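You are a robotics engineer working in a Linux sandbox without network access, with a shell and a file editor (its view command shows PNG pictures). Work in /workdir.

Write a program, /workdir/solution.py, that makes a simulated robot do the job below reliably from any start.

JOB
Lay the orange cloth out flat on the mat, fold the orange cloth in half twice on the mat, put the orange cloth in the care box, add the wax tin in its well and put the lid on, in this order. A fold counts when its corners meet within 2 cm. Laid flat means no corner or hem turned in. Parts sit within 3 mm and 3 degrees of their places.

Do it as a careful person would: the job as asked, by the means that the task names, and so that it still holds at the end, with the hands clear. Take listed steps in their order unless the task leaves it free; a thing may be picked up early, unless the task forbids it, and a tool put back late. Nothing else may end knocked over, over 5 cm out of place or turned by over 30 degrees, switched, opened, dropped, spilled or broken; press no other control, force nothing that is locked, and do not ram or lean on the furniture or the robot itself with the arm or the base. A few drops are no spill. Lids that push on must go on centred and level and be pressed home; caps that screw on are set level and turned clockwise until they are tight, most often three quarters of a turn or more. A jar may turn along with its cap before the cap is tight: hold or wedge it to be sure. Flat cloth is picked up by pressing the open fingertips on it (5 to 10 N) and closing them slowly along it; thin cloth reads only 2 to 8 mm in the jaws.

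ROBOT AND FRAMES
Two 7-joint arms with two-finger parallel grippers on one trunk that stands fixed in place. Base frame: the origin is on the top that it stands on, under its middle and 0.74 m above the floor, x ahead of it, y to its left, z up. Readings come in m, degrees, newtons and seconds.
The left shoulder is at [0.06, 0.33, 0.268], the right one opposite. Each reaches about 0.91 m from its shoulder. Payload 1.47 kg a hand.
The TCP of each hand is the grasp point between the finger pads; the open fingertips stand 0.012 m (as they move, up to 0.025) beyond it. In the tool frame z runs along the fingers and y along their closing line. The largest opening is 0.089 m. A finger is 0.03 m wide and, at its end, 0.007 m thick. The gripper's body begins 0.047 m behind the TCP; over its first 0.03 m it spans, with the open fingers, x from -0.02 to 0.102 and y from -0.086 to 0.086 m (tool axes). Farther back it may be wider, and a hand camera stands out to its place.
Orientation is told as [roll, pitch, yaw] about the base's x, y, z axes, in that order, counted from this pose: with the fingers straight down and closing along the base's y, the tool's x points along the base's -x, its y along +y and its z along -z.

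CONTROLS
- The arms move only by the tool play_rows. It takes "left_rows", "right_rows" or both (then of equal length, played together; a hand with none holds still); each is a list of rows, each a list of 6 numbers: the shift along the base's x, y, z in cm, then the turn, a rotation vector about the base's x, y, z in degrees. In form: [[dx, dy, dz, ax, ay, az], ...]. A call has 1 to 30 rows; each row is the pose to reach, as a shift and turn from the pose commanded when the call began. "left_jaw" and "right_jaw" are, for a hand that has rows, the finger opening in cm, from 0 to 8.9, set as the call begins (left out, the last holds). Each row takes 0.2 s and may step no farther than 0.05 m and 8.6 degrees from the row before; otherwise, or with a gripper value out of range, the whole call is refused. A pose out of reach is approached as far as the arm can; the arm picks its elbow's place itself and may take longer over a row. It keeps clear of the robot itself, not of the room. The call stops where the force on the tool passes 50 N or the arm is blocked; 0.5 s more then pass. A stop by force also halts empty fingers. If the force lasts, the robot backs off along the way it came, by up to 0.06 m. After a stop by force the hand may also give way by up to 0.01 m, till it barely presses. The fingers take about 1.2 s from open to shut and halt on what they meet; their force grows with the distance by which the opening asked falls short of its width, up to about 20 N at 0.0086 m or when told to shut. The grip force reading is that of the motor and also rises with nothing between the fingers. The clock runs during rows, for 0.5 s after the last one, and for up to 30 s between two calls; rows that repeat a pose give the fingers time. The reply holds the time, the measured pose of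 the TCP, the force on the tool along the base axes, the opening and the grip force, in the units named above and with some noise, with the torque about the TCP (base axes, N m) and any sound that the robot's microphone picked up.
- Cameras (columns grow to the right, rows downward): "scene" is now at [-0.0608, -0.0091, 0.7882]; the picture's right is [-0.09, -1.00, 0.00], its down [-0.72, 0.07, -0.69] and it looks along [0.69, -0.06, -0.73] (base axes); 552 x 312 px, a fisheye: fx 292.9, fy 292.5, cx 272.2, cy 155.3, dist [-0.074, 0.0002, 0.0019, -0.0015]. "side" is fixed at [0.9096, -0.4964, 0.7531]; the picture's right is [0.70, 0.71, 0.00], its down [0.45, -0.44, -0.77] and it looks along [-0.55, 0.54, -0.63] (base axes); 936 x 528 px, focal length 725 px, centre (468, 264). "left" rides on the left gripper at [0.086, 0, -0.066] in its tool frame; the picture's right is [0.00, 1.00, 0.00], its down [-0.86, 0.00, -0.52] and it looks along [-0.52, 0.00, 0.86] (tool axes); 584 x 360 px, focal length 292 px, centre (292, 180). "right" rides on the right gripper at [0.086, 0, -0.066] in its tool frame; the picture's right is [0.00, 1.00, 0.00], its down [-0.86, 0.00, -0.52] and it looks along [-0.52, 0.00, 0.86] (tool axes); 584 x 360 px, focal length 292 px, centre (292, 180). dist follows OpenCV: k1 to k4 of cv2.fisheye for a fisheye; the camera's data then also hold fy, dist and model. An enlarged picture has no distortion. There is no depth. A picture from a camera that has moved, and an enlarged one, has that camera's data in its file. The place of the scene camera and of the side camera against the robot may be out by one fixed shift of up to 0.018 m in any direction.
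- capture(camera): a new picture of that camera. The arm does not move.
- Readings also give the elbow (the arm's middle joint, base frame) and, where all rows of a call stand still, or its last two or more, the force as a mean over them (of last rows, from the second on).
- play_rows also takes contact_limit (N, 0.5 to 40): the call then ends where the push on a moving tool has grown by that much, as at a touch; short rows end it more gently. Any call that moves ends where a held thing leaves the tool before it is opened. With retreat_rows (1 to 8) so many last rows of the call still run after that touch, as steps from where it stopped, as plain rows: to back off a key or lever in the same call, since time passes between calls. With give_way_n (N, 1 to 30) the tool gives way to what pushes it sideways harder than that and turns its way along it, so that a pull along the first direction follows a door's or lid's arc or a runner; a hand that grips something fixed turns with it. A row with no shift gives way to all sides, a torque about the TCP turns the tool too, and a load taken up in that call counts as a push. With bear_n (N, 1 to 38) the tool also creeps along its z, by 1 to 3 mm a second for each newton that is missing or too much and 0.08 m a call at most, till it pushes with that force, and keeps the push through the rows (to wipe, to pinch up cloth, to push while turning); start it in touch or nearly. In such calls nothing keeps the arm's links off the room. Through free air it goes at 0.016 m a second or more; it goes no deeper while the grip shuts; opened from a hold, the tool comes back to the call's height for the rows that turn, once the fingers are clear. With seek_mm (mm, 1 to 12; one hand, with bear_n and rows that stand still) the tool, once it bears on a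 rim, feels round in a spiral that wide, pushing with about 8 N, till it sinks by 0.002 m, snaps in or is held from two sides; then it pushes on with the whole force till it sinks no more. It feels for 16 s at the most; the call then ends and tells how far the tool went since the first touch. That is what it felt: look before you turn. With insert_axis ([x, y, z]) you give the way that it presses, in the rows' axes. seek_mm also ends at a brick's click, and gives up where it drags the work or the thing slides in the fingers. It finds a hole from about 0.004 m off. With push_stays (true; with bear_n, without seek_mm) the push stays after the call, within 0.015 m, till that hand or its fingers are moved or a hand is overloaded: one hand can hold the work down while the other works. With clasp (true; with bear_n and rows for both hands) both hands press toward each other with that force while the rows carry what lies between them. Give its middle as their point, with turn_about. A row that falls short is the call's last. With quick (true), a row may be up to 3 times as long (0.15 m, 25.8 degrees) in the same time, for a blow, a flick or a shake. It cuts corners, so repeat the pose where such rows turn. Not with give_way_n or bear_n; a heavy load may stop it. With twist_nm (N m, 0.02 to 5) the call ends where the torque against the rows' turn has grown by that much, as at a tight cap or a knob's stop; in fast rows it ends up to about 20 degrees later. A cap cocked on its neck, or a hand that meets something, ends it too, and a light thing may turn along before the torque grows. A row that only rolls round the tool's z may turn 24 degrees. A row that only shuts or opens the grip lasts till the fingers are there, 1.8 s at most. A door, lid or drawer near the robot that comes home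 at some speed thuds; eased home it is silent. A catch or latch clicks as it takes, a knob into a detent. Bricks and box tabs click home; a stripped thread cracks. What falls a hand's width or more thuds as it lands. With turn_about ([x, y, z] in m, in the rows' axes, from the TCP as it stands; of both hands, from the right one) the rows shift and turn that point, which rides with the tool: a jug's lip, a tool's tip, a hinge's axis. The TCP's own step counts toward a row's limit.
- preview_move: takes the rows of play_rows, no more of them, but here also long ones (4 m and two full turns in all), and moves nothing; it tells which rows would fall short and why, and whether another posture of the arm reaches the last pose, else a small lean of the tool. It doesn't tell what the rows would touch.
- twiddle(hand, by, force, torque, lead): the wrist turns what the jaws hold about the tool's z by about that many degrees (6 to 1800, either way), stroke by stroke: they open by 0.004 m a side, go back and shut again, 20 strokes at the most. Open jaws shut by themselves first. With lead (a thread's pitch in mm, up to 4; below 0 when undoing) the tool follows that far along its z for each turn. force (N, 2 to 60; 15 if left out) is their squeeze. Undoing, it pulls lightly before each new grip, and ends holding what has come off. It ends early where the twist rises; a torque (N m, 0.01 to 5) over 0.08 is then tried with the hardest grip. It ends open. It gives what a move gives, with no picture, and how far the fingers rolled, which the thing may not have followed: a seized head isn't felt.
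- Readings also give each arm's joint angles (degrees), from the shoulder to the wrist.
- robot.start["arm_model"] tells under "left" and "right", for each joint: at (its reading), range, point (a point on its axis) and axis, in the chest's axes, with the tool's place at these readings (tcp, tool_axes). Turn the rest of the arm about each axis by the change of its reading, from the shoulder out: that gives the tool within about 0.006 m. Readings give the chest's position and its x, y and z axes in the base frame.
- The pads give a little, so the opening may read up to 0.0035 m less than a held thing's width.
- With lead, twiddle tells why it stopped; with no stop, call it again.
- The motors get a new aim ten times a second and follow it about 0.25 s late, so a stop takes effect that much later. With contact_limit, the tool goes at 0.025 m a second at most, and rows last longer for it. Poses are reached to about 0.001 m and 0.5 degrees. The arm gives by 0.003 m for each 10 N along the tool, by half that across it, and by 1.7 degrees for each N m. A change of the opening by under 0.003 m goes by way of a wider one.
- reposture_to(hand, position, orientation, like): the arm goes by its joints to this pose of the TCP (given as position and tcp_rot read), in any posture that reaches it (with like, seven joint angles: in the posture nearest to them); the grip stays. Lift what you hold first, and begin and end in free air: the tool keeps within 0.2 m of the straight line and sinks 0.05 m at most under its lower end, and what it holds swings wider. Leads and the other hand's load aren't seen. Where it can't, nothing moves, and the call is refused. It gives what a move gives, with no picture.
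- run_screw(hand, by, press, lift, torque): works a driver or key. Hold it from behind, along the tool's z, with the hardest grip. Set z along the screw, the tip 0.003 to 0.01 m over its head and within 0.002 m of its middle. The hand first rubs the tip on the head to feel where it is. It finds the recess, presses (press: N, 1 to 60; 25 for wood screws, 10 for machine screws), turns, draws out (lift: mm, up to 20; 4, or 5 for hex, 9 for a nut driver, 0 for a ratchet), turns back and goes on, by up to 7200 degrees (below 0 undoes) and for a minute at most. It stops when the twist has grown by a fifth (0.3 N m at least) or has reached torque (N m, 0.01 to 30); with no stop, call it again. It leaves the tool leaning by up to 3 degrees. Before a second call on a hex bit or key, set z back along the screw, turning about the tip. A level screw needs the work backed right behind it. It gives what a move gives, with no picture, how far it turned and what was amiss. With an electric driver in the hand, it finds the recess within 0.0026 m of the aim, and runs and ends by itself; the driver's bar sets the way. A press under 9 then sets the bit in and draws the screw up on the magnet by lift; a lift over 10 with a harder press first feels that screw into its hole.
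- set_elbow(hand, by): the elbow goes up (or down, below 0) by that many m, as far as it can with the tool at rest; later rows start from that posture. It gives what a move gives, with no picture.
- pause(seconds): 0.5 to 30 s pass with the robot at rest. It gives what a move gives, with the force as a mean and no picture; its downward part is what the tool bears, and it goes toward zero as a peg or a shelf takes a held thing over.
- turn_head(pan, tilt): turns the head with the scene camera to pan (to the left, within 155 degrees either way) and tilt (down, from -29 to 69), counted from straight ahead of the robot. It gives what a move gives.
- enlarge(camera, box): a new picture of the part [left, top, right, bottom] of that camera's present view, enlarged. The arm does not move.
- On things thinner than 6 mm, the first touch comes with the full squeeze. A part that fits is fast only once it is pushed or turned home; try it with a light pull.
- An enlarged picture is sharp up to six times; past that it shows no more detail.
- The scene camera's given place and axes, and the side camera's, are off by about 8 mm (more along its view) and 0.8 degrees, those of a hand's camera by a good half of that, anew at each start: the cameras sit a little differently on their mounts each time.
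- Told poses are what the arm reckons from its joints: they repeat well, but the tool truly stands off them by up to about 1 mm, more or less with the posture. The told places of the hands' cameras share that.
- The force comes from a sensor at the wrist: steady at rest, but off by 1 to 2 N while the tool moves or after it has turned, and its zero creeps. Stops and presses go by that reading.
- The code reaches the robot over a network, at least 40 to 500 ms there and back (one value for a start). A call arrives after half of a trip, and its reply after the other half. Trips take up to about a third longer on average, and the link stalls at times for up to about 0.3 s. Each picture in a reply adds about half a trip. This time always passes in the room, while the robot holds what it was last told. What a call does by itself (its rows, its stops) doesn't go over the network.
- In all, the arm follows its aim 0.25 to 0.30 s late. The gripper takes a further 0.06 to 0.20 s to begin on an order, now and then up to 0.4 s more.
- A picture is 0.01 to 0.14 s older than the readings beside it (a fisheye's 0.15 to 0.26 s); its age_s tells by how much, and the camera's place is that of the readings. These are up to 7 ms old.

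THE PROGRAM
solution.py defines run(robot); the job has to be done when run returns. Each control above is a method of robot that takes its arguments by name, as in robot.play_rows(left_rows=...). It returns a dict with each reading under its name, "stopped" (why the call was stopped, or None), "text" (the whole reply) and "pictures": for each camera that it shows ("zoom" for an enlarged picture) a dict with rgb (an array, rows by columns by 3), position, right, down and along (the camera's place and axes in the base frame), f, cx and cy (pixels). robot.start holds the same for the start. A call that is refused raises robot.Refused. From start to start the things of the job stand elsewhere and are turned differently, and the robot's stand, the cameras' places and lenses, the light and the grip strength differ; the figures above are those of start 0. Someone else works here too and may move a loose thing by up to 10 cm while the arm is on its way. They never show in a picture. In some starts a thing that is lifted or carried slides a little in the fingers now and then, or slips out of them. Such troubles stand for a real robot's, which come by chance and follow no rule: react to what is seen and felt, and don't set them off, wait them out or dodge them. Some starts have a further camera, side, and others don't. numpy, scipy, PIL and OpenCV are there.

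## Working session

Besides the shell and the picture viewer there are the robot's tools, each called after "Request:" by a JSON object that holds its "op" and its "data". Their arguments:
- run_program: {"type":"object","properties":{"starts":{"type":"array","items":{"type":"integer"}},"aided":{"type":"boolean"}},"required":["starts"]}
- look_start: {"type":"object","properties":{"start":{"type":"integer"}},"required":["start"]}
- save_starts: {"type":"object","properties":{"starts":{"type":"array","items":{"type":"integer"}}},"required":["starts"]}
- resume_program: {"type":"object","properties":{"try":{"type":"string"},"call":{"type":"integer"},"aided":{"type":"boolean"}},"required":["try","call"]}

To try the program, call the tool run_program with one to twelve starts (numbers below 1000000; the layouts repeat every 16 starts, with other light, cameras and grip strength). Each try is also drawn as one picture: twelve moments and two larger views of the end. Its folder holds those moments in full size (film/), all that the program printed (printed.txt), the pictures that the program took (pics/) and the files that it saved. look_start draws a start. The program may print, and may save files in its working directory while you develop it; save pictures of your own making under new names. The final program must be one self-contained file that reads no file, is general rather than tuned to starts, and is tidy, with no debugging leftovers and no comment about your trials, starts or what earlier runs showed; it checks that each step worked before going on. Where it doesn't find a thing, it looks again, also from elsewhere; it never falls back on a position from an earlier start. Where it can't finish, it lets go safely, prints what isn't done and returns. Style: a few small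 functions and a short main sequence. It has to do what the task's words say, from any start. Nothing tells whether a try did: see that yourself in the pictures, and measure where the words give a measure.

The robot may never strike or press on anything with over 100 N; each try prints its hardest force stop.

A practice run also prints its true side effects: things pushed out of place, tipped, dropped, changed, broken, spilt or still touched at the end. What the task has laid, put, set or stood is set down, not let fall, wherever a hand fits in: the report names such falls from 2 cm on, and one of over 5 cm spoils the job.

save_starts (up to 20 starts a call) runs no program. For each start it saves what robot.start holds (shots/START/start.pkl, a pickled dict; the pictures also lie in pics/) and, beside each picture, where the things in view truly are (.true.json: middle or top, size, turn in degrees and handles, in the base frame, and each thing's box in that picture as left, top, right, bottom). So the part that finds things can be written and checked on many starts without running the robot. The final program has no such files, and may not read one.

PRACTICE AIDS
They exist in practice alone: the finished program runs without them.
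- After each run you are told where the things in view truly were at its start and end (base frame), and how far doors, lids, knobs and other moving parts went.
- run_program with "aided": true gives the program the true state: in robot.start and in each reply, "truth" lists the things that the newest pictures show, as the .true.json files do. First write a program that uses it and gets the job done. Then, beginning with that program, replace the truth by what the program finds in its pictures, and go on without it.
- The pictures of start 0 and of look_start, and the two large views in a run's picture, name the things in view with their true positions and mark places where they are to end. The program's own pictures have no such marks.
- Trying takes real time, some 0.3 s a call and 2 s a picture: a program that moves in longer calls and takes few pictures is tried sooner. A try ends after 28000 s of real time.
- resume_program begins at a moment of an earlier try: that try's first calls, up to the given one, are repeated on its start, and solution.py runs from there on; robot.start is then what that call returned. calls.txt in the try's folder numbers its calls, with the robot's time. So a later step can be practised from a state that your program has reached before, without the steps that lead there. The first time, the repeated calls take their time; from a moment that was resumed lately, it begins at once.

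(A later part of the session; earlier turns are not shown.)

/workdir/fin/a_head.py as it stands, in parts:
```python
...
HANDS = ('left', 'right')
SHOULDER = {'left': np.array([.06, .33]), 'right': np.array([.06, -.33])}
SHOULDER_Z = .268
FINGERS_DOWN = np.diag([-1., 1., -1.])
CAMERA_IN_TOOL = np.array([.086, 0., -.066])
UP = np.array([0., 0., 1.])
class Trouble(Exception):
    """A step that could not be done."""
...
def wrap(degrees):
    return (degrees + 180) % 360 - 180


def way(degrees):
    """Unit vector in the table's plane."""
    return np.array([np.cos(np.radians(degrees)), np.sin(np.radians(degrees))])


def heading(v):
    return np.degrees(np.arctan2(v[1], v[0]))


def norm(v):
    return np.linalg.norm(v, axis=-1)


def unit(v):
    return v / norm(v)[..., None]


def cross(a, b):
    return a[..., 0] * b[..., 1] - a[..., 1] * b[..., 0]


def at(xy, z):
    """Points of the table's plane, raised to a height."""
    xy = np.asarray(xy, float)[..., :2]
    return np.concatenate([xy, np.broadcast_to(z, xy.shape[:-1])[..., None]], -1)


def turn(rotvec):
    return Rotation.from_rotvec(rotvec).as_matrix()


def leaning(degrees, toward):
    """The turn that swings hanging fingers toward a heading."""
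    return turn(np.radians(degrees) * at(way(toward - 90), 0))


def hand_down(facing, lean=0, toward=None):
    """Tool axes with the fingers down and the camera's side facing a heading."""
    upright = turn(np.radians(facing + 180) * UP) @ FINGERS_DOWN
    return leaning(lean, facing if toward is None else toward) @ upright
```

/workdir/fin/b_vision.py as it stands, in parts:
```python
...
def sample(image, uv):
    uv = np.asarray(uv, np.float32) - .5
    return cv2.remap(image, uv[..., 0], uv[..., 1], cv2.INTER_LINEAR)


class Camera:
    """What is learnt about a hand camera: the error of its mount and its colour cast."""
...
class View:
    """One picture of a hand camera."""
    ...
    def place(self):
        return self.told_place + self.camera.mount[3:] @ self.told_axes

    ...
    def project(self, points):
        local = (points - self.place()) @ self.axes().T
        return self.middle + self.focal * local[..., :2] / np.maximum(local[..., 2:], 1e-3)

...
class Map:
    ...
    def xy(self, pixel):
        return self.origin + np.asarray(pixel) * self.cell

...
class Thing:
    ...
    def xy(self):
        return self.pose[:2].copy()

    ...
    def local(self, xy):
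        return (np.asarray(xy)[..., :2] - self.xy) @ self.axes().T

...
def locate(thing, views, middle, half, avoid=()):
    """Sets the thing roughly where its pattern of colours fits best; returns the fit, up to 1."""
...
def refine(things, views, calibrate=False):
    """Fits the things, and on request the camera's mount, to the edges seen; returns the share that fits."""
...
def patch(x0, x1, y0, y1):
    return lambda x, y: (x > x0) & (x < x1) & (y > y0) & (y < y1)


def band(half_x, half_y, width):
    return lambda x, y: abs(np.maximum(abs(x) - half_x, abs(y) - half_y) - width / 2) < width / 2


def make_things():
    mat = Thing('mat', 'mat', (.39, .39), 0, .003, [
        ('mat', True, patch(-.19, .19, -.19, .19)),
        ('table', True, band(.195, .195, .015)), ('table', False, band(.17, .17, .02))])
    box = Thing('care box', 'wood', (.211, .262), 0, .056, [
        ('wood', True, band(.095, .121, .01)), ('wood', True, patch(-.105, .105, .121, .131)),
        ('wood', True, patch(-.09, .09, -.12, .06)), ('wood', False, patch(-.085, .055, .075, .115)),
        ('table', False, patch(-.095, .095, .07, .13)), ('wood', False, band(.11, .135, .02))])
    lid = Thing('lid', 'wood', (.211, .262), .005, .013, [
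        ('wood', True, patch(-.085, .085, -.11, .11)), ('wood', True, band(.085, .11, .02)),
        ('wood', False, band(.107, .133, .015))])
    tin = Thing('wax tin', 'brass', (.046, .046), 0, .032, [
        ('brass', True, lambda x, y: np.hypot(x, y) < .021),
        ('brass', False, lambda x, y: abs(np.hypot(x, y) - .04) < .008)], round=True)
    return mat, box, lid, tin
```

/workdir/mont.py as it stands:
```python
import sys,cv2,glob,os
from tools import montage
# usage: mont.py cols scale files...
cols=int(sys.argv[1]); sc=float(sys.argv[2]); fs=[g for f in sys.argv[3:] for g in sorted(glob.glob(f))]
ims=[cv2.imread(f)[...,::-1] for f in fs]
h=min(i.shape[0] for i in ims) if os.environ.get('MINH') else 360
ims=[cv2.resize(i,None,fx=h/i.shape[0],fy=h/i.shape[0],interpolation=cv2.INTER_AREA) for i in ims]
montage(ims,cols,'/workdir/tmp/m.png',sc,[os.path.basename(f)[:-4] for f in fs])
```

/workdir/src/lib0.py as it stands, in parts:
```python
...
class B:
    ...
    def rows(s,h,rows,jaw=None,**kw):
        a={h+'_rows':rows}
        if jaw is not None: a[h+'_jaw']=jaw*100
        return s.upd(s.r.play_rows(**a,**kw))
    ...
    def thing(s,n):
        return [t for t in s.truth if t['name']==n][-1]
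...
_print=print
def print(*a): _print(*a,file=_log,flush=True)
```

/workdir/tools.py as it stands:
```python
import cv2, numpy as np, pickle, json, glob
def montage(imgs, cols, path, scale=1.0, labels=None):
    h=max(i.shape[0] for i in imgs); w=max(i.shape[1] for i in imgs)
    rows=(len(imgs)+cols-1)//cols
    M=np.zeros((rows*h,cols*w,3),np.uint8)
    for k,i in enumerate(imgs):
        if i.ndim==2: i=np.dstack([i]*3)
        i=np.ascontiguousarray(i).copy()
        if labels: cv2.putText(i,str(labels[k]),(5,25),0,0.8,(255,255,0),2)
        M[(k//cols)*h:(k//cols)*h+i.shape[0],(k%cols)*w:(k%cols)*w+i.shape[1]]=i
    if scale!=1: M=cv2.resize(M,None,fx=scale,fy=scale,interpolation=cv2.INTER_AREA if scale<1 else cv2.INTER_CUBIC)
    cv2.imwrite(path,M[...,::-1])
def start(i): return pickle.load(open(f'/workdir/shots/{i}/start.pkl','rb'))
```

View /workdir/tmp/m.png

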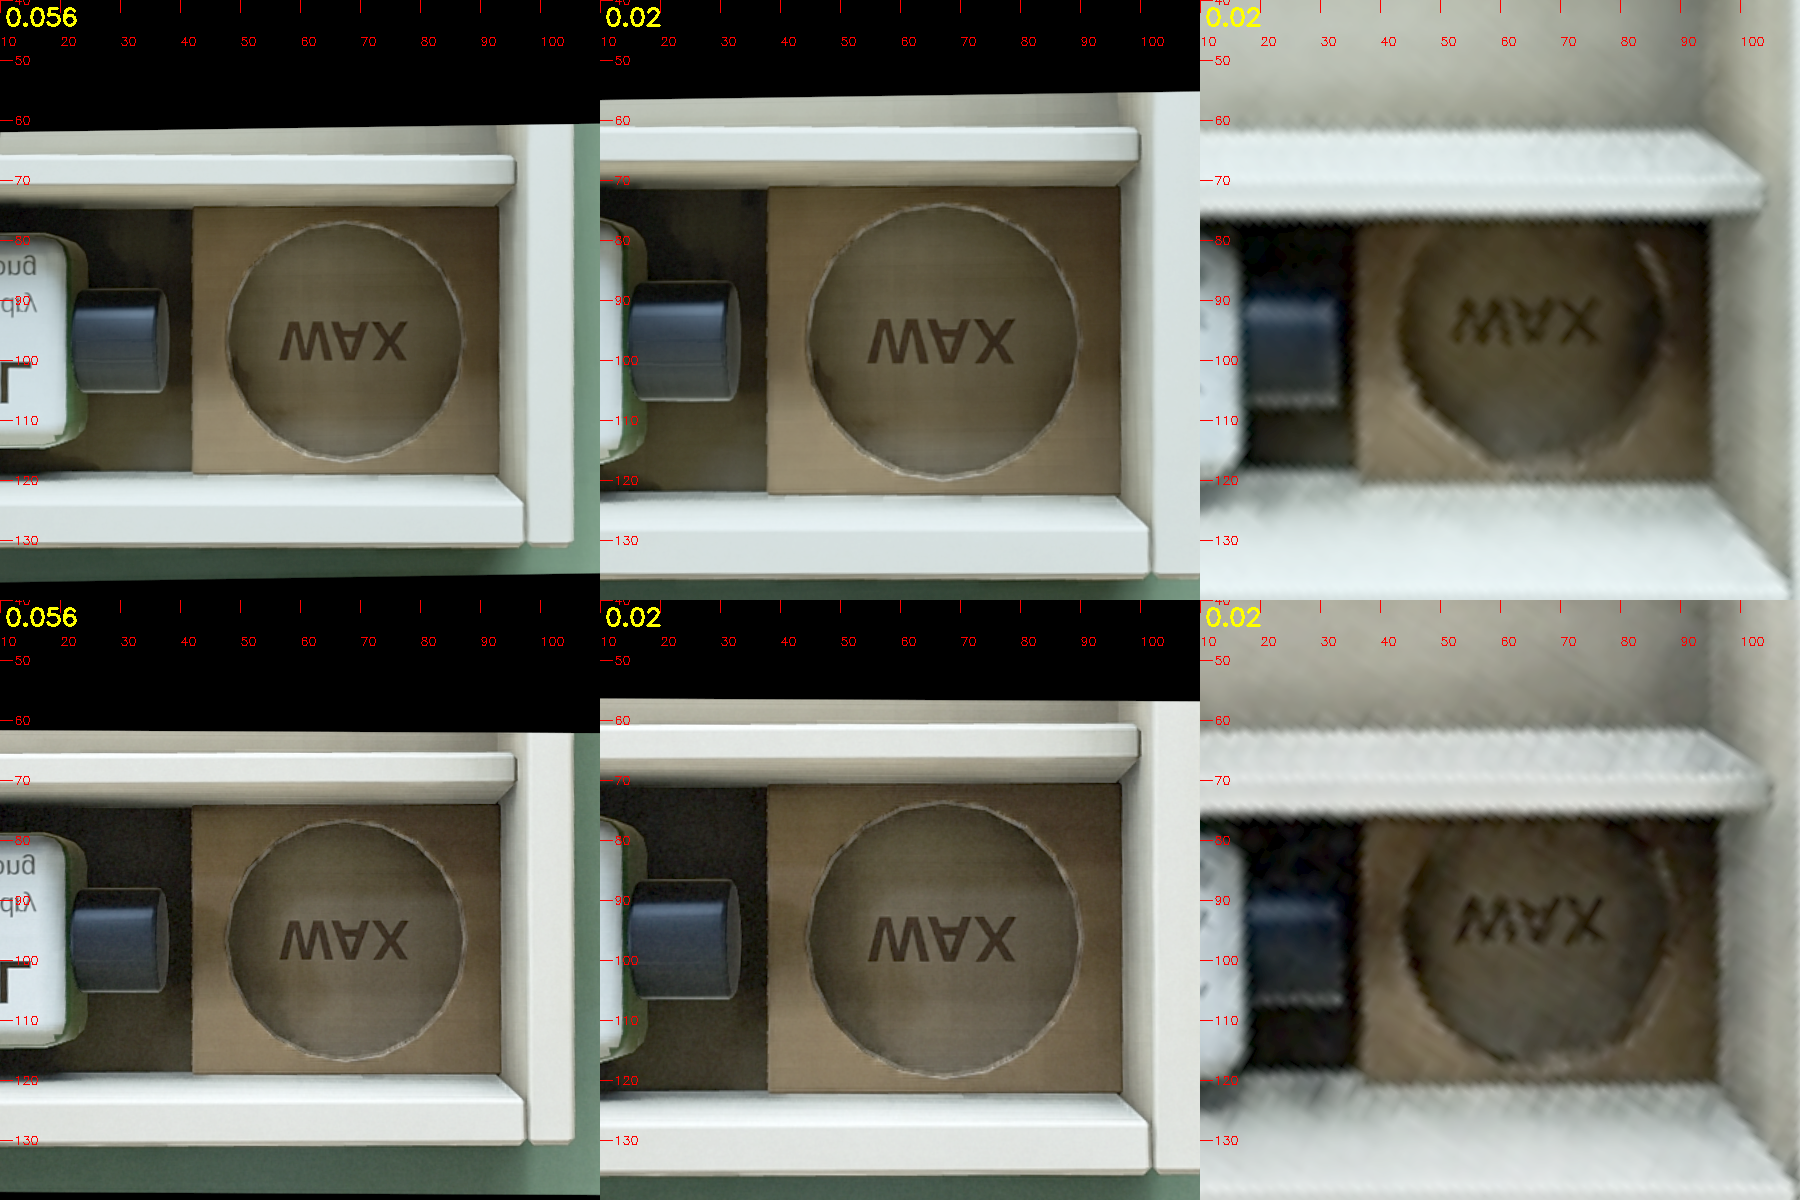

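```bash
cd /workdir; cat > fin/c_motion.py <<'E'
# ---------------------------------------------------------------- moving

WIDE = .089
STILL = [0.] * 6


def finger_reach(opening):
    """How far the fingertips stand beyond the TCP."""
    return .025 - .013 * (opening / WIDE) ** 3


def bearing(hand, point):
    return heading(np.asarray(point)[:2] - SHOULDER[hand])


def stretch(hand, position, axes):
    """Distance from the shoulder to the wrist for a pose of the tool."""
    arm = position - .247 * axes[:, 2] - at(SHOULDER[hand], SHOULDER_Z)
    return norm(arm - .076 * unit(arm - axes[:, 2] * (arm @ axes[:, 2])))


def least_lean(hand, position, facing, toward):
    """Tool axes that lean toward (or away from) a heading no more than the reach demands."""
    for lean in sorted(np.arange(-45, 45.5, 1.), key=abs):
        axes = hand_down(facing, lean, toward)
        if .17 < stretch(hand, position, axes) < .625:
            return axes
    return None


def split(axes):
    """Tool axes as the camera side's heading and a rotation vector of lean."""
    normal = np.cross(-UP, axes[:, 2])
    lean = normal * np.arctan2(norm(normal), -axes[2, 2]) / max(norm(normal), 1e-9)
    return heading((turn(-lean) @ axes)[:, 0]), lean


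def swing(before, after):
    return Rotation.from_matrix(after @ before.T).as_rotvec()


def rows_needed(before, after, step):
    return max(norm(after[0] - before[0]) / step, np.degrees(norm(swing(before[1], after[1]))) / 8)


class Rig:
    """The robot's controls in terms of poses: (TCP position, tool axes)."""

    def __init__(self, robot):
        self.robot, self.state = robot, robot.start
        self.cameras = {hand: Camera() for hand in HANDS}

    def position(self, hand):
        return np.array(self.state[hand + '_position'], float)

    def axes(self, hand):
        return Rotation.from_euler('xyz', self.state[hand + '_tcp_rot'], degrees=True).as_matrix() @ FINGERS_DOWN

    def pose(self, hand):
        return self.position(hand), self.axes(hand)

    def opening(self, hand):
        return self.state[hand + '_opening']

    def force(self, hand):
        return np.array(self.state[hand + '_contact_force'], float)

    def tip(self, hand):
        return self.position(hand) + self.axes(hand)[:, 2] * finger_reach(self.opening(hand))

    def command(self, rows, jaw=None, **options):
        """One call of play_rows; returns why it stopped, or an empty text."""
        for hand in rows:
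            options[hand + '_rows'] = np.round(rows[hand], 3).tolist()
            if jaw is not None:
                options[hand + '_jaw'] = round(100 * jaw, 2)
        self.state = self.robot.play_rows(**options)
        return self.state['stopped'] or ''

    def hold(self, hands, rows, jaw=None, **options):
        return self.command({hand: [STILL] * rows for hand in hands}, jaw, **options)

    def follow(self, paths, jaw=None, **options):
        """Plays a list of poses for each hand."""
        base = {hand: self.pose(hand) for hand in paths}
        while any(paths.values()):
            stop = self.command({hand: [[*100 * (position - base[hand][0]), *np.degrees(swing(base[hand][1], axes))]
                                        for position, axes in path[:30]] for hand, path in paths.items()},
                                jaw, **options)
            if not stop:
                done, base = 30, {hand: path[:30][-1] for hand, path in paths.items()}
            elif 'left the tool' in stop and all(self.opening(hand) > .012 for hand in paths):
                base = {hand: self.pose(hand) for hand in paths}
                done = np.argmin(sum(np.array([rows_needed(base[hand], pose, .04) for pose in path])
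                                     for hand, path in paths.items()))
            else:
                return stop
            paths = {hand: path[done:] for hand, path in paths.items()}
        return ''

    def move(self, waypoints, step=.04, jaw=None, **options):
        """Goes straight through each hand's waypoints, the hands keeping time with each other."""
        paths = {hand: [self.pose(hand)] for hand in waypoints}
        for poses in zip(*waypoints.values()):
            legs = {hand: (paths[hand][-1], pose) for hand, pose in zip(waypoints, poses)}
            count = int(max(rows_needed(*leg, step) for leg in legs.values())) + 1
            for hand, ((start, before), (end, after)) in legs.items():
                paths[hand] += [(start + share * (end - start), turn(share * swing(before, after)) @ before)
                                for share in np.arange(1, count + 1) / count]
        return self.follow({hand: path[1:] for hand, path in paths.items()}, jaw, **options)

    def shift(self, hands, *offsets, **options):
        """Moves the hands by offsets from where they are now."""
        return self.move({hand: [(self.position(hand) + offset, self.axes(hand)) for offset in offsets]
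                          for hand in hands}, **options)

    def arc(self, hand, position, axes):
        """The way to a pose round the shoulder, with the wrist's turn kept in range, as a function of 0 to 1."""
        ends = []
        for point, (facing, lean) in ((self.position(hand), split(self.axes(hand))), (position, split(axes))):
            side = bearing(hand, point)
            ends.append(np.r_[norm(point[:2] - SHOULDER[hand]), side, point[2], wrap(facing - side), lean])
        wrist = self.state[hand + '_joint angles'][6] * (1 if hand == 'left' else -1)
        ends[0][3] = wrist + wrap(ends[0][3] - wrist)

        def pose(share):
            radius, side, z, twist, *lean = ends[0] + share * (ends[1] - ends[0])
            return at(SHOULDER[hand] + radius * way(side), z), turn(lean) @ hand_down(side + twist)
        return pose

    def travel(self, goals, jaw=None, step=.048):
        """Takes each hand through free air to its goal and checks that it arrived."""
        arcs = {hand: self.arc(hand, *goal) for hand, goal in goals.items()}
        count = int(max(20 * rows_needed(arc(k / 20), arc((k + 1) / 20), step)
                        for arc in arcs.values() for k in range(20))) + 1
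        stop = self.follow({hand: [arc((k + 1) / count) for k in range(count)] for hand, arc in arcs.items()}, jaw)
        self.expect(goals, stop)

    def expect(self, goals, stop=''):
        for hand, goal in goals.items():
            if rows_needed(self.pose(hand), goal, .015) > 1:
                raise Trouble(f'the {hand} hand did not get to its place {stop}')

    def view(self, hand):
        return View(self.robot.capture(camera=hand)['pictures'][hand], self.cameras[hand])

    def zoom(self, hand, view, point, half):
        """An enlarged view of what lies within half of a point."""
        pixels = half * view.focal / norm(point - view.place())
        middle, reach = view.project(point), np.array([1.62, 1.]) * pixels
        box = np.clip([middle - reach, middle + reach], 0, view.rgb.shape[1::-1])
        reply = self.robot.enlarge(camera=hand, box=box.astype(int).ravel().tolist())
        return View(reply['pictures']['zoom'], self.cameras[hand])

    def look(self, hand, xy, height, twist=0, lean=21):
        """A view from above a point, or from as near to that as the arm comfortably gets."""
        side = bearing(hand, xy)
        axes = hand_down(side + twist, lean)
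        for radius in sorted(np.arange(.25, .75, .01), key=lambda r: abs(r - norm(xy - SHOULDER[hand]))):
            position = at(SHOULDER[hand] + radius * way(side), height) - axes @ CAMERA_IN_TOOL
            if .2 < stretch(hand, position, axes) < .6:
                break
        self.travel({hand: (position, axes)}, WIDE)
        return self.view(hand)


E
cat > fin/z_debug.py <<'E'

# ======== debug wrapper (not part of the final program)
import pickle
np.set_printoptions(precision=4, suppress=True, linewidth=160)
_log=open('log.txt','w'); _tr=open('trace.txt','w'); _print=print
def log(*a): _print(*a,file=_log,flush=True)
class Spy:
    def __init__(s,robot): s.r=robot; s.start=robot.start; s.Refused=robot.Refused; s.truth={}; s.take(robot.start); s.n=0; s.clock=0
    def take(s,r):
        for t in r.get('truth') or []: s.truth[t['name']+('' if 'centre' in t else '_top')]=t
    def __getattr__(s,name):
        f=getattr(s.r,name)
        def g(**k):
            r=f(**k); s.n+=1; s.take(r)
            if 'left_position' in r and name not in('capture','enlarge','preview_move'):
                s.clock=r['clock']; _tr.write('%.1f '%r['clock']+' | '.join('%s %s F%s o%s q%s'%tuple(r[h+k] for k in ('_position','_tcp_rot','_contact_force','_opening','_joint angles')) for h in HANDS)+' #%d\n'%s.n); _tr.flush()
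            if r.get('stopped'): log('   STOP #%d'%s.n,r['clock'],r['stopped'][:130])
            return r
        return g
def sidezoom(rig,p,half=.07,cam='side'):
    if 'side' not in rig.robot.start['pictures'] and not hasattr(rig,'sp'):
        try: rig.sp=rig.robot.capture(camera='side')['pictures']['side']
        except Exception: return
    sp=rig.sp if hasattr(rig,'sp') else rig.robot.start['pictures']['side']
    d=np.array(p,float)-sp['position']; z=d@sp['along']; c=np.array([d@sp['right'],d@sp['down']])*sp['f']/z+[sp['cx'],sp['cy']]; k=half*sp['f']/z
    try: rig.robot.enlarge(camera='side',box=[int(v) for v in (max(0,c[0]-k*1.77),max(0,c[1]-k),min(935,c[0]+k*1.77),min(527,c[1]+k))])
    except Exception as e: log('zoom refused')
def st(rig,tag,hs=HANDS): log('  ',tag,[(rig.tip(h),rig.state[h+'_contact_force'],rig.opening(h)) for h in hs],rig.state['clock'])
def true_pose(rig,thing):
    t=rig.robot.truth[{'mat':'mat_top','lid':'box lid'}.get(thing.name,thing.name)]; return np.r_[t.get('centre',t.get('top'))[:2],t['yaw']]
E
cat > src/f1.py <<'E'
def run(robot):
    rig=Rig(Spy(robot)); mat,box,lid,tin=make_things(); T=rig.robot.truth
    rig.travel({'right':(np.array([.3,-.45,.3]),hand_down(-10))})
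    # look at tin and lid obliquely
    for th in (tin,lid):
        th.pose=true_pose(rig,th); a=bearing('left',th.xy)
    h='left'
    # finger profile in the side camera
    for w in (.046,0):
        rig.travel({h:(np.array([.45,.0,.2]),hand_down(-45))},w); rig.hold([h],5); sidezoom(rig,rig.position(h)+UP*.015,.055)
    sidezoom(rig,at(tin.xy,.016),.05); sidezoom(rig,at(lid.xy,.016),.14)
    ax=hand_down(0,-35); 
    for th,dist,half in ((lid,.3,.07),):
        a=bearing(h,th.xy)-90+180*0
        ax=hand_down(a+180,-35); cam=at(th.xy-way(a)*dist,.15)
        rig.travel({h:(cam-ax@CAMERA_IN_TOOL+UP*.1,ax)},WIDE); rig.shift([h],-UP*.1); v=rig.view(h); rig.zoom(h,v,at(th.xy,.02),half); rig.zoom(h,v,at(th.xy-way(a)*.1,.01),half); rig.shift([h],UP*.1)
    rig.travel({h:(np.array([.3,.15,.25]),hand_down(-45))})
    for p in ([.055,-.079],[.091,-.183],[.107,-.023],[.094,.063],[.03,-.05],[0,-.1]):
        for f in (-90,0):
            d=at(p,.04)-rig.position(h); rv=np.degrees(swing(rig.axes(h),hand_down(f)))
            log(p,f,rig.robot.preview_move(left_rows=[[*(d*[100,100,0]),*rv],[*(d*100),*rv]])['text'][:400])
E
cat mk.sh; ./mk.sh fin/a_head.py fin/b_vision.py fin/c_motion.py fin/z_debug.py src/f1.py; python3 -c "
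from tools import start
for i in range(16):
    s=start(i); import json,glob
    T={}
    for f in glob.glob(f'shots/{i}/**/*.true.json',recursive=True):
        J=json.load(open(f)); J=J if isinstance(J,list) else J.get('things',J)
        for t in J: T[t['name']+('' if 'centre' in t else '_top')]=t
    print(i,'side' in s['pictures'],[(k,T[k].get('centre',T[k].get('top'))[:2],T[k].get('yaw')) for k in ('mat_top','wax tin','box lid','orange cloth') if k in T])
"
```

```text
#!/bin/bash
cd /workdir; cat "$@" > solution.py; python3 -m py_compile solution.py; date +%T
08:27:51
0 True [('mat_top', [0.403, 0.064], 45.0), ('wax tin', [0.056, -0.077], 25.0), ('box lid', [0.394, 0.484], -58.0), ('orange cloth', [0.223, -0.203], None)]
1 True [('mat_top', [0.403, 0.064], 45.0), ('wax tin', [0.107, -0.023], 157.0), ('box lid', [0.485, 0.556], -18.0), ('orange cloth', [0.193, -0.182], None)]
2 True [('mat_top', [0.403, 0.064], 45.0), ('wax tin', [0.237, 0.33], 64.0), ('box lid', [0.488, 0.581], 144.0), ('orange cloth', [0.18, -0.14], None)]
3 True [('mat_top', [0.403, 0.064], 45.0), ('wax tin', [0.102, -0.055], -109.0), ('box lid', [0.399, 0.476], 73.0), ('orange cloth', [0.226, -0.206], None)]
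4 True [('mat_top', [0.29, 0.18], 90.0), ('wax tin', [0.108, -0.1], 55.0), ('box lid', [-0.012, 0.545], 16.0), ('orange cloth', [0.379, -0.179], None)]
5 True [('mat_top', [0.403, 0.064], 45.0), ('wax tin', [0.091, -0.183], 107.0), ('box lid', [0.493, 0.57], -161.0), ('orange cloth', [0.236, -0.235], None)]
6 True [('mat_top', [0.403, 0.064], 45.0), ('wax tin', [0.246, 0.36], -136.0), ('box lid', [0.442, 0.51], -124.0), ('orange cloth', [0.228, -0.233], None)]
7 True [('mat_top', [0.403, 0.064], 45.0), ('wax tin', [0.094, 0.063], -118.0), ('box lid', [0.473, 0.528], -26.0), ('orange cloth', [0.209, -0.176], None)]
8 True [('mat_top', [0.403, 0.064], 45.0), ('wax tin', [0.297, 0.349], 73.0), ('box lid', [0.469, 0.557], -18.0), ('orange cloth', [0.259, -0.222], None)]
9 True [('mat_top', [0.29, 0.18], 90.0), ('wax tin', [0.153, -0.107], -87.0), ('box lid', [0.009, 0.589], 49.0), ('orange cloth', [0.372, -0.189], None)]
10 True [('mat_top', [0.29, 0.18], 90.0), ('wax tin', [0.139, -0.157], -67.0), ('box lid', [0.008, 0.579], -139.0), ('orange cloth', [0.314, -0.096], None)]
11 True [('mat_top', [0.29, 0.18], 90.0), ('wax tin', [0.112, -0.176], -125.0), ('box lid', [0.016, 0.607], -122.0), ('orange cloth', [0.333, -0.186], None)]
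12 True [('mat_top', [0.29, 0.13], 90.0), ('wax tin', [0.119, -0.134], 64.0), ('box lid', [-0.007, 0.561], 158.0), ('orange cloth', [0.386, -0.185], None)]
13 True [('mat_top', [0.29, 0.18], 90.0), ('wax tin', [0.055, -0.079], 78.0), ('box lid', [-0.011, 0.614], 64.0), ('orange cloth', [0.349, -0.117], None)]
14 True [('mat_top', [0.403, 0.064], 45.0), ('wax tin', [0.135, -0.011], -37.0), ('box lid', [0.485, 0.55], -80.0), ('orange cloth', [0.228, -0.239], None)]
15 True [('mat_top', [0.29, 0.18], 90.0), ('wax tin', [0.102, -0.081], -62.0), ('box lid', [-0.004, 0.521], -87.0), ('orange cloth', [0.378, -0.145], None)]
```

Request:
{"op": "run_program", "data": {"starts": [9], "aided": true}}

```text
start 9: the program ran to its end; ended at 36 s after 29 calls; force stops 0; side effects: none; picture: runs/024_start9/film.png
truly, at the start (base frame, m): orange cloth middle [0.372, -0.189, 0.017], its own corners [[0.357, -0.3, 0.001], [0.364, -0.204, 0.001], [0.281, -0.125, 0.001], [0.492, -0.16, 0.001]], 33% lying open; mat top [0.29, 0.18, 0.003], turned 90.0 degrees; care box top [0.359, 0.505, 0.005], turned 90.0 degrees; wax tin middle [0.153, -0.107, 0.016], turned -87.0 degrees; box lid middle [0.009, 0.589, 0.02], turned 49.0 degrees; care box middle [0.329, 0.505, 0.028], turned 90.0 degrees; oil flask middle [0.233, 0.474, 0.018], turned 90.0 degrees
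truly, at the end (base frame, m): orange cloth middle [0.372, -0.189, 0.017], its own corners [[0.357, -0.3, 0.001], [0.364, -0.204, 0.001], [0.281, -0.125, 0.001], [0.492, -0.16, 0.001]], 33% lying open; mat top [0.29, 0.18, 0.003], turned 90.0 degrees; care box top [0.359, 0.505, 0.005], turned 90.0 degrees; wax tin middle [0.153, -0.107, 0.016], turned -87.0 degrees; box lid middle [0.009, 0.589, 0.02], turned 49.0 degrees; oil flask middle [0.233, 0.474, 0.018], turned 90.0 degrees; care box middle [0.329, 0.505, 0.028], turned 90.0 degrees
```

```bash
cd /workdir; cat runs/024_start9/log.txt; python3 mont.py 3 1 'runs/024_start9/pics/0[0-9][0-9]_zoom.png'; python3 -c "
import json,glob
for f in sorted(glob.glob('runs/024_start9/pics/*zoom.json')): print(f[-13:],json.load(open(f))['f'])"
```

```text
[0.055, -0.079] -90 left hand would fall short: row 2 (row 2: the arm would meet the other arm; short by 0.205 m and 0.0 degrees; another posture of the arm reaches the last pose)
[0.055, -0.079] 0 left hand would fall short: row 2 (row 2: the arm would meet the robot's body; short by 0.024 m and 0.0 degrees; no clear posture reaches the last pose from here; it does with the tool turned by [21.0, 21.0, 0.0] degrees about the base axes)
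[0.091, -0.183] -90 left hand would fall short: row 1, 2 (row 1: the arm would meet the other arm; short by 0.037 m and 4.0 degrees; no clear posture reaches the last pose from here; it does with the tool turned by [-15.0, 0.0, 0.0] degrees about the base axes)
[0.091, -0.183] 0 left hand would fall short: row 1, 2 (row 1: the arm would meet the robot's body; short by 0.058 m and 7.0 degrees; no clear posture reaches the last pose from here; it does with the tool turned by [-11.0, -11.0, 0.0] degrees about the base axes)
[0.107, -0.023] -90 left hand would fall short: row 2 (row 2: the arm would meet the robot's body; short by 0.013 m and 0.0 degrees; no clear posture reaches the last pose from here; it does with the tool turned by [0.0, 15.0, 0.0] degrees about the base axes)
[0.107, -0.023] 0 every row is in reach
[0.094, 0.063] -90 every row is in reach
[0.094, 0.063] 0 every row is in reach
[0.03, -0.05] -90 left hand would fall short: row 2 (row 2: the arm would meet the robot's body; short by 0.024 m and 0.0 degrees; no clear posture reaches the last pose from here; it does with the tool turned by [0.0, 30.0, 0.0] degrees about the base axes)
[0.03, -0.05] 0 left hand would fall short: row 2 (row 2: the arm would meet the robot's body; short by 0.087 m and 0.0 degrees; no clear posture reaches the last pose from here)
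[0, -0.1] -90 left hand would fall short: row 1, 2 (row 1: the arm would meet the other arm; short by 0.03 m and 4.0 degrees; another posture of the arm reaches the last pose)
[0, -0.1] 0 left hand would fall short: row 2 (row 2: the arm would meet the robot's body; short by 0.067 m and 0.0 degrees; no clear posture reaches the last pose from here)
006_zoom.json 7072.0
009_zoom.json 7092.2
010_zoom.json 9174.5
012_zoom.json 4031.3
018_zoom.json 835.6
019_zoom.json 626.7
```

View /workdir/tmp/m.png

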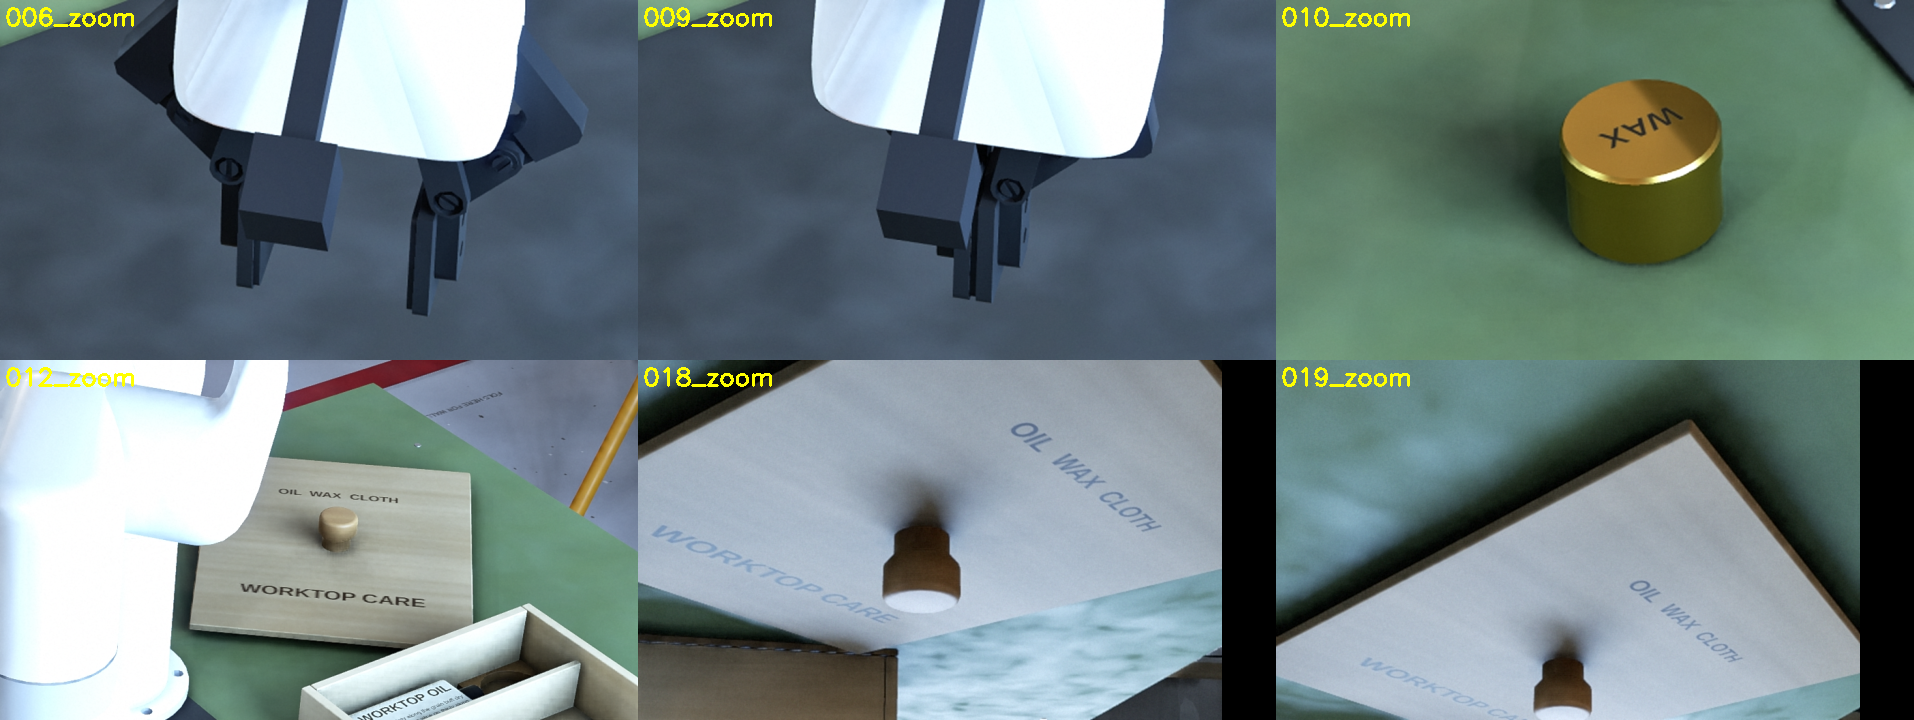

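```bash
cd /workdir; python3 - <<'E'
s=open('fin/b_vision.py').read()
s=s.replace("""        ('wood', True, patch(-.09, .09, -.12, .06)), ('wood', False, patch(-.085, .055, .075, .115)),
        ('table', False, patch(-.095, .095, .07, .13)), ('wood', False, band(.11, .135, .02))])""",
"""        ('mat', False, patch(-.1, .1, -.125, .06)), ('wood', False, patch(-.085, .055, .075, .115)),
        ('table', False, patch(-.1, .1, -.125, .06)), ('table', False, patch(-.095, .095, .07, .13)),
        ('wood', False, band(.11, .135, .02))])""")
open('fin/b_vision.py','w').write(s)
E
cat > fin/d_find.py <<'E'
# ---------------------------------------------------------------- finding things

PARKED = {'left': (np.array([.33, .45, .3]), hand_down(20)), 'right': (np.array([.3, -.45, .3]), hand_down(-20))}
WORK_AREA = np.array([.35, .15]), .7


def other(hand):
    return HANDS[hand == 'left']


def park(rig, hand):
    if norm(rig.position(hand) - PARKED[hand][0]) > .02:
        rig.travel({hand: PARKED[hand]})


def sweep(rig, hand, sides=(80, 15, -45), radius=.35):
    """Views of the table from high above, round the hand's shoulder."""
    park(rig, other(hand))
    sign = 1 if hand == 'left' else -1
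    return [rig.look(hand, SHOULDER[hand] + radius * way(sign * side), .55) for side in sides]


def wide_searches(rig):
    """Ever more views of the table, for as long as the caller asks for them."""
    views = []
    for hand, sides, radius in (('left', (80, 15, -45), .35), ('right', (20, -35), .3), ('left', (-30, 10, 50), .5)):
        views += sweep(rig, hand, sides, radius)
        yield views


def survey(rig, mat, loose):
    """Finds the mat, calibrates the left camera on it, and notes roughly where the loose things are."""
    for views in wide_searches(rig):
        if locate(mat, views, *WORK_AREA) > .65:
            break
    else:
        raise Trouble('the mat was not found')
    park(rig, 'right')
    spot = SHOULDER['left'] + max(.33, norm(mat.xy - SHOULDER['left'])) * unit(mat.xy - SHOULDER['left'])
    views = views + [rig.look('left', spot, .5, -65), rig.look('left', spot, .45, 65)]
    refine([mat], [view for view in views if view.camera is rig.cameras['left']], calibrate=True)
    for thing in loose:
        locate(thing, views, *WORK_AREA)
    return views


def sight(thing, view, near):
    """Fits the thing to one view, about a place where it is expected; tells whether it is there."""
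    return locate(thing, [view], near, .17 + norm(thing.half)) > .65 and refine([thing], [view]) > .5


def find(rig, thing, height, hand='left'):
    """Measures the thing from straight above, searching the table if it is not where it was last seen."""
    searches = wide_searches(rig)
    for _ in range(6):
        expected = thing.xy
        park(rig, other(hand))
        view = rig.look(hand, expected, height)
        if not sight(thing, view, expected):
            if locate(thing, next(searches, [view]), *WORK_AREA) < .5:
                thing.pose[:2] = expected
        elif norm(thing.xy - expected) < .04:
            return view
    raise Trouble(f'the {thing.name} was not found')


E
cat > fin/f_parts.py <<'E'
# ---------------------------------------------------------------- tin and lid

WELL, BOX_FLOOR = np.array([.0673, .0963]), .005
TIN_GRIP, TIN_ROLL = .01, 14
KNOB_TOP, KNOB_WIDTH, PLUG_DEPTH = .039, .027, .005


def tip_pose(tip, axes, opening):
    return tip - axes[:, 2] * finger_reach(opening), axes


def in_reach(hand, pose):
    return (.175 < stretch(hand, *pose) < .62
            and abs(wrap(split(pose[1])[0] - bearing(hand, pose[0]))) < 140)


def is_clear(rig, hand, pose):
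    """Whether the arm gets down to a pose without meeting the robot itself."""
    rotation = np.degrees(swing(rig.axes(hand), pose[1]))
    rows = [[*100 * (pose[0] + rise * UP - rig.position(hand)), *rotation] for rise in (.12, 0)]
    return 'every row is in reach' in rig.robot.preview_move(**{hand + '_rows': np.round(rows, 2).tolist()})['text']


def grasps(hand, tip, width, pitches):
    """Poses of the tool that close level on an upright round thing, the plainest first."""
    for pitch in pitches:
        for twist in (0, -30, 30, -60, 60, -90, 90):
            pose = tip_pose(tip, hand_down(bearing(hand, tip) + twist, pitch), width)
            if in_reach(hand, pose):
                yield pose


def take(rig, hand, thing, pose, width):
    """Grips the thing at a pose, unless a last look shows that it has moved; tells whether it is held."""
    seen = thing.pose.copy()
    rig.travel({hand: (pose[0] + .1 * UP, pose[1])}, WIDE)
    if thing.round and (not sight(thing, rig.view(hand), seen[:2]) or norm(thing.xy - seen[:2]) > .008):
        return False
    thing.pose = seen
    blocked = rig.move({hand: [(pose[0] + .03 * UP, pose[1])]}, .03, jaw=width + .03) \
        or rig.move({hand: [pose]}, .01, contact_limit=8)
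    if not blocked:
        rig.hold([hand], 2, jaw=width + .004)
        rig.hold([hand], 4, jaw=0)
    if blocked or not holds(rig, hand, width):
        let_go(rig, [hand], width + .03)
        return False
    return True


def holds(rig, hand, width):
    return -.007 < rig.opening(hand) - width < .004


def let_go(rig, hands, opening, rise=.1):
    rig.hold(hands, 2, jaw=opening)
    rig.shift(hands, .02 * UP, rise * UP, step=.035)


def carry(rig, hand, pose, height, width):
    """Takes a held thing, lifted by a height, to above a pose."""
    level = max(rig.position(hand)[2] + .03, pose[0][2] + height)
    rig.move({hand: [(at(rig.position(hand), level), rig.axes(hand))]}, .025)
    rig.travel({hand: (at(pose[0], level), pose[1])}, step=.035)
    if not holds(rig, hand, width):
        raise Trouble('a carried thing slipped out')


def set_down(rig, hand, pose):
    """Lowers a held thing to a pose, the last part by feel."""
    rig.move({hand: [(pose[0] + .015 * UP, pose[1])]}, .02)
    rig.move({hand: [pose]}, .004, contact_limit=4)


def press(rig, hands, force):
    for _ in range(4):
        rig.hold(hands, 2, bear_n=force)
        if all(rig.force(hand)[2] > .55 * force for hand in hands):
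            return


def rub_home(rig, hand, home, force):
    """Presses on a part and rubs it round in growing circles until the fingertips are down at a height."""
    for radius in (.002, .0035, .006, None):
        press(rig, [hand], force)
        log('   rub', radius, rig.tip(hand)[2] - home, rig.force(hand))
        if rig.tip(hand)[2] < home + .002 or radius is None:
            return rig.tip(hand)[2] < home + .002
        rows = [[*100 * radius * way(side), 0, 0, 0, 0] for side in range(0, 361, 30)] + [STILL]
        rig.command({hand: rows}, bear_n=force)


def well_poses(box, pitch):
    """Poses that hold the tin over its well, rolled so that the outer finger clears the box's wall."""
    roll = leaning(TIN_ROLL, box.yaw)
    foot = at(box.point(WELL + OFF), BOX_FLOOR + .002 + .023 * np.sin(np.radians(TIN_ROLL)))
    poses = [tip_pose(foot + roll @ UP * (.032 - TIN_GRIP), roll @ hand_down(box.yaw + side, pitch), .046)
             for side in (-90, 90)]
    return [pose for pose in poses if in_reach('left', pose)]


def tin_tip(tin, mat):
    return at(tin.xy, tin.top - TIN_GRIP + mat.top * (abs(mat.local(tin.xy)) < mat.half).all())


def hand_over_tin(rig, tin, mat):
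    """The right hand stands the tin on the mat, where the left one reaches it."""
    find(rig, tin, .3, 'right')
    pitches = sorted(range(-40, 41, 5), key=abs)
    pose = next((pose for pose in grasps('right', tin_tip(tin, mat) - .006 * UP, .046, pitches)
                 if is_clear(rig, 'right', pose)), None)
    if pose is None:
        raise Trouble('the wax tin is out of reach')
    if take(rig, 'right', tin, pose, .046):
        spot = mat.xy + .09 * unit(SHOULDER['right'] - mat.xy)
        spin = turn(np.radians(bearing('right', spot) - split(pose[1])[0]) * UP)
        goal = at(spot, mat.top - .002) + spin @ (pose[0] - at(tin.xy, 0)), spin @ pose[1]
        carry(rig, 'right', goal, .03, .046)
        set_down(rig, 'right', goal)
        let_go(rig, ['right'], .07)
        tin.pose[:2] = spot


def put_tin(rig, tin, box, mat):
    """One go at standing the tin in its well; tells whether it sits there."""
    if norm(tin.xy - box.point(WELL)) > .02:
        if tin.xy[1] < .02:
            hand_over_tin(rig, tin, mat)
            return False
        find(rig, box, .38)
        find(rig, tin, .3)
        plans = ((pose, goal) for pitch in sorted(range(-25, 26, 5), key=abs) for goal in well_poses(box, pitch)[:1]
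                 for pose in grasps('left', tin_tip(tin, mat), .046, [pitch]) if is_clear(rig, 'left', pose))
        pose, goal = next(plans, (None, None))
        if pose is None:
            hand_over_tin(rig, tin, mat)
            return False
        if not take(rig, 'left', tin, pose, .046):
            return False
        carry(rig, 'left', goal, .07, .046)
        set_down(rig, 'left', goal); st(rig, 'tin down', ['left']); log('   goal', goal[0] - rig.position('left')); rig.view('left'); sidezoom(rig, goal[0], .06)
        rig.hold(['left'], 3, jaw=.051); st(rig, 'tin open', ['left']); rig.view('left'); log(rig.robot.truth['wax tin'], rig.robot.truth['care box'])
        rig.shift(['left'], -.03 * goal[1][:, 2], .07 * UP - .03 * goal[1][:, 2], step=.02)
        tin.pose[:2] = box.point(WELL)
    home = BOX_FLOOR + tin.top
    axes = least_lean('left', at(tin.xy, home + .025), split(rig.axes('left'))[0], bearing('left', tin.xy))
    rig.travel({'left': tip_pose(at(tin.xy, .1), axes, 0)}, 0)
    rig.hold(['left'], 2)
    rig.move({'left': [tip_pose(at(tin.xy, home + .012), axes, 0)]}, .02)
    rig.move({'left': [tip_pose(at(tin.xy, home), axes, 0)]}, .004, contact_limit=3)
    seated = rub_home(rig, 'left', home, 5)
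    rig.shift(['left'], .1 * UP)
    return seated


def read_lid(lid, view):
    """Turns the lid's frame so that its large lettering is at the front, like the box's."""
    x, y = np.meshgrid(np.arange(-.07, .07, .001), np.arange(.055, .1, .001))
    grey = view.rgb.mean(2).astype(np.float32)
    ink = [sample(cv2.blur(grey, (9, 9)) - grey, view.project(at(lid.point(np.dstack([x, side * y])), lid.top))).std()
           for side in (-1, 1)]
    log('   ink', ink)
    lid.pose[2] += 180 * (ink[1] > ink[0])


def put_lid(rig, lid, box):
    """One go at putting the lid on; tells whether it sits."""
    find(rig, box, .38)
    read_lid(lid, find(rig, lid, .42))
    spin = turn(np.radians(box.yaw - lid.yaw) * UP)
    tip = at(lid.xy, KNOB_TOP - .018)
    plans = []
    for pitch in sorted(range(-30, 31, 5), key=abs):
        for twist in range(-135, 136, 15):
            pose = tip_pose(tip, hand_down(bearing('left', tip) + twist, pitch), KNOB_WIDTH)
            goal = at(box.xy, box.top - PLUG_DEPTH) + spin @ (pose[0] - at(lid.xy, 0)), spin @ pose[1]
            if in_reach('left', pose) and in_reach('left', goal):
                plans.append((abs(pitch) + .05 * max(abs(twist), abs(wrap(split(goal[1])[0] - bearing('left', box.xy)))), pose, goal))
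    if not plans:
        raise Trouble('the lid is out of reach')
    _, pose, goal = min(plans, key=lambda plan: plan[0])
    log('   lid plan', split(pose[1]), split(goal[1]), lid.pose - true_pose(rig, lid), box.pose - true_pose(rig, box))
    if not take(rig, 'left', lid, pose, KNOB_WIDTH):
        return False
    st(rig, 'lid held', ['left']); rig.view('left')
    carry(rig, 'left', goal, .03, KNOB_WIDTH); st(rig, 'lid over', ['left']); rig.view('left'); sidezoom(rig, goal[0], .13); log(rig.robot.truth['box lid'])
    set_down(rig, 'left', goal); st(rig, 'lid down', ['left']); log('   goal', goal[0] - rig.position('left'))
    seated = rub_home(rig, 'left', tip[2] + box.top - PLUG_DEPTH, 6)
    let_go(rig, ['left'], .06); sidezoom(rig, goal[0], .13)
    return seated


E
cat > src/f2.py <<'E'
OFF=np.array([.001,0])
def run(robot):
    rig=Rig(Spy(robot)); mat,box,lid,tin=make_things()
    survey(rig,mat,[box,lid,tin])
    for t in (mat,box,lid,tin): log(t.name,t.pose-true_pose(rig,t))
    for k in range(4):
        try:
            ok=put_tin(rig,tin,box,mat); log('put_tin',ok,rig.state['clock'])
            if ok: break
        except Trouble as e: log('TROUBLE',e); let_go(rig,HANDS,.07)
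    try: log('put_lid',put_lid(rig,lid,box),rig.state['clock'])
    except Trouble as e: log('TROUBLE',e)
    rig.look('left',box.xy,.42); log(rig.robot.truth['box lid'],rig.robot.truth['care box'])
E
./mk.sh fin/a_head.py fin/b_vision.py fin/c_motion.py fin/d_find.py fin/f_parts.py fin/z_debug.py src/f2.py
```

```text
08:30:41
```

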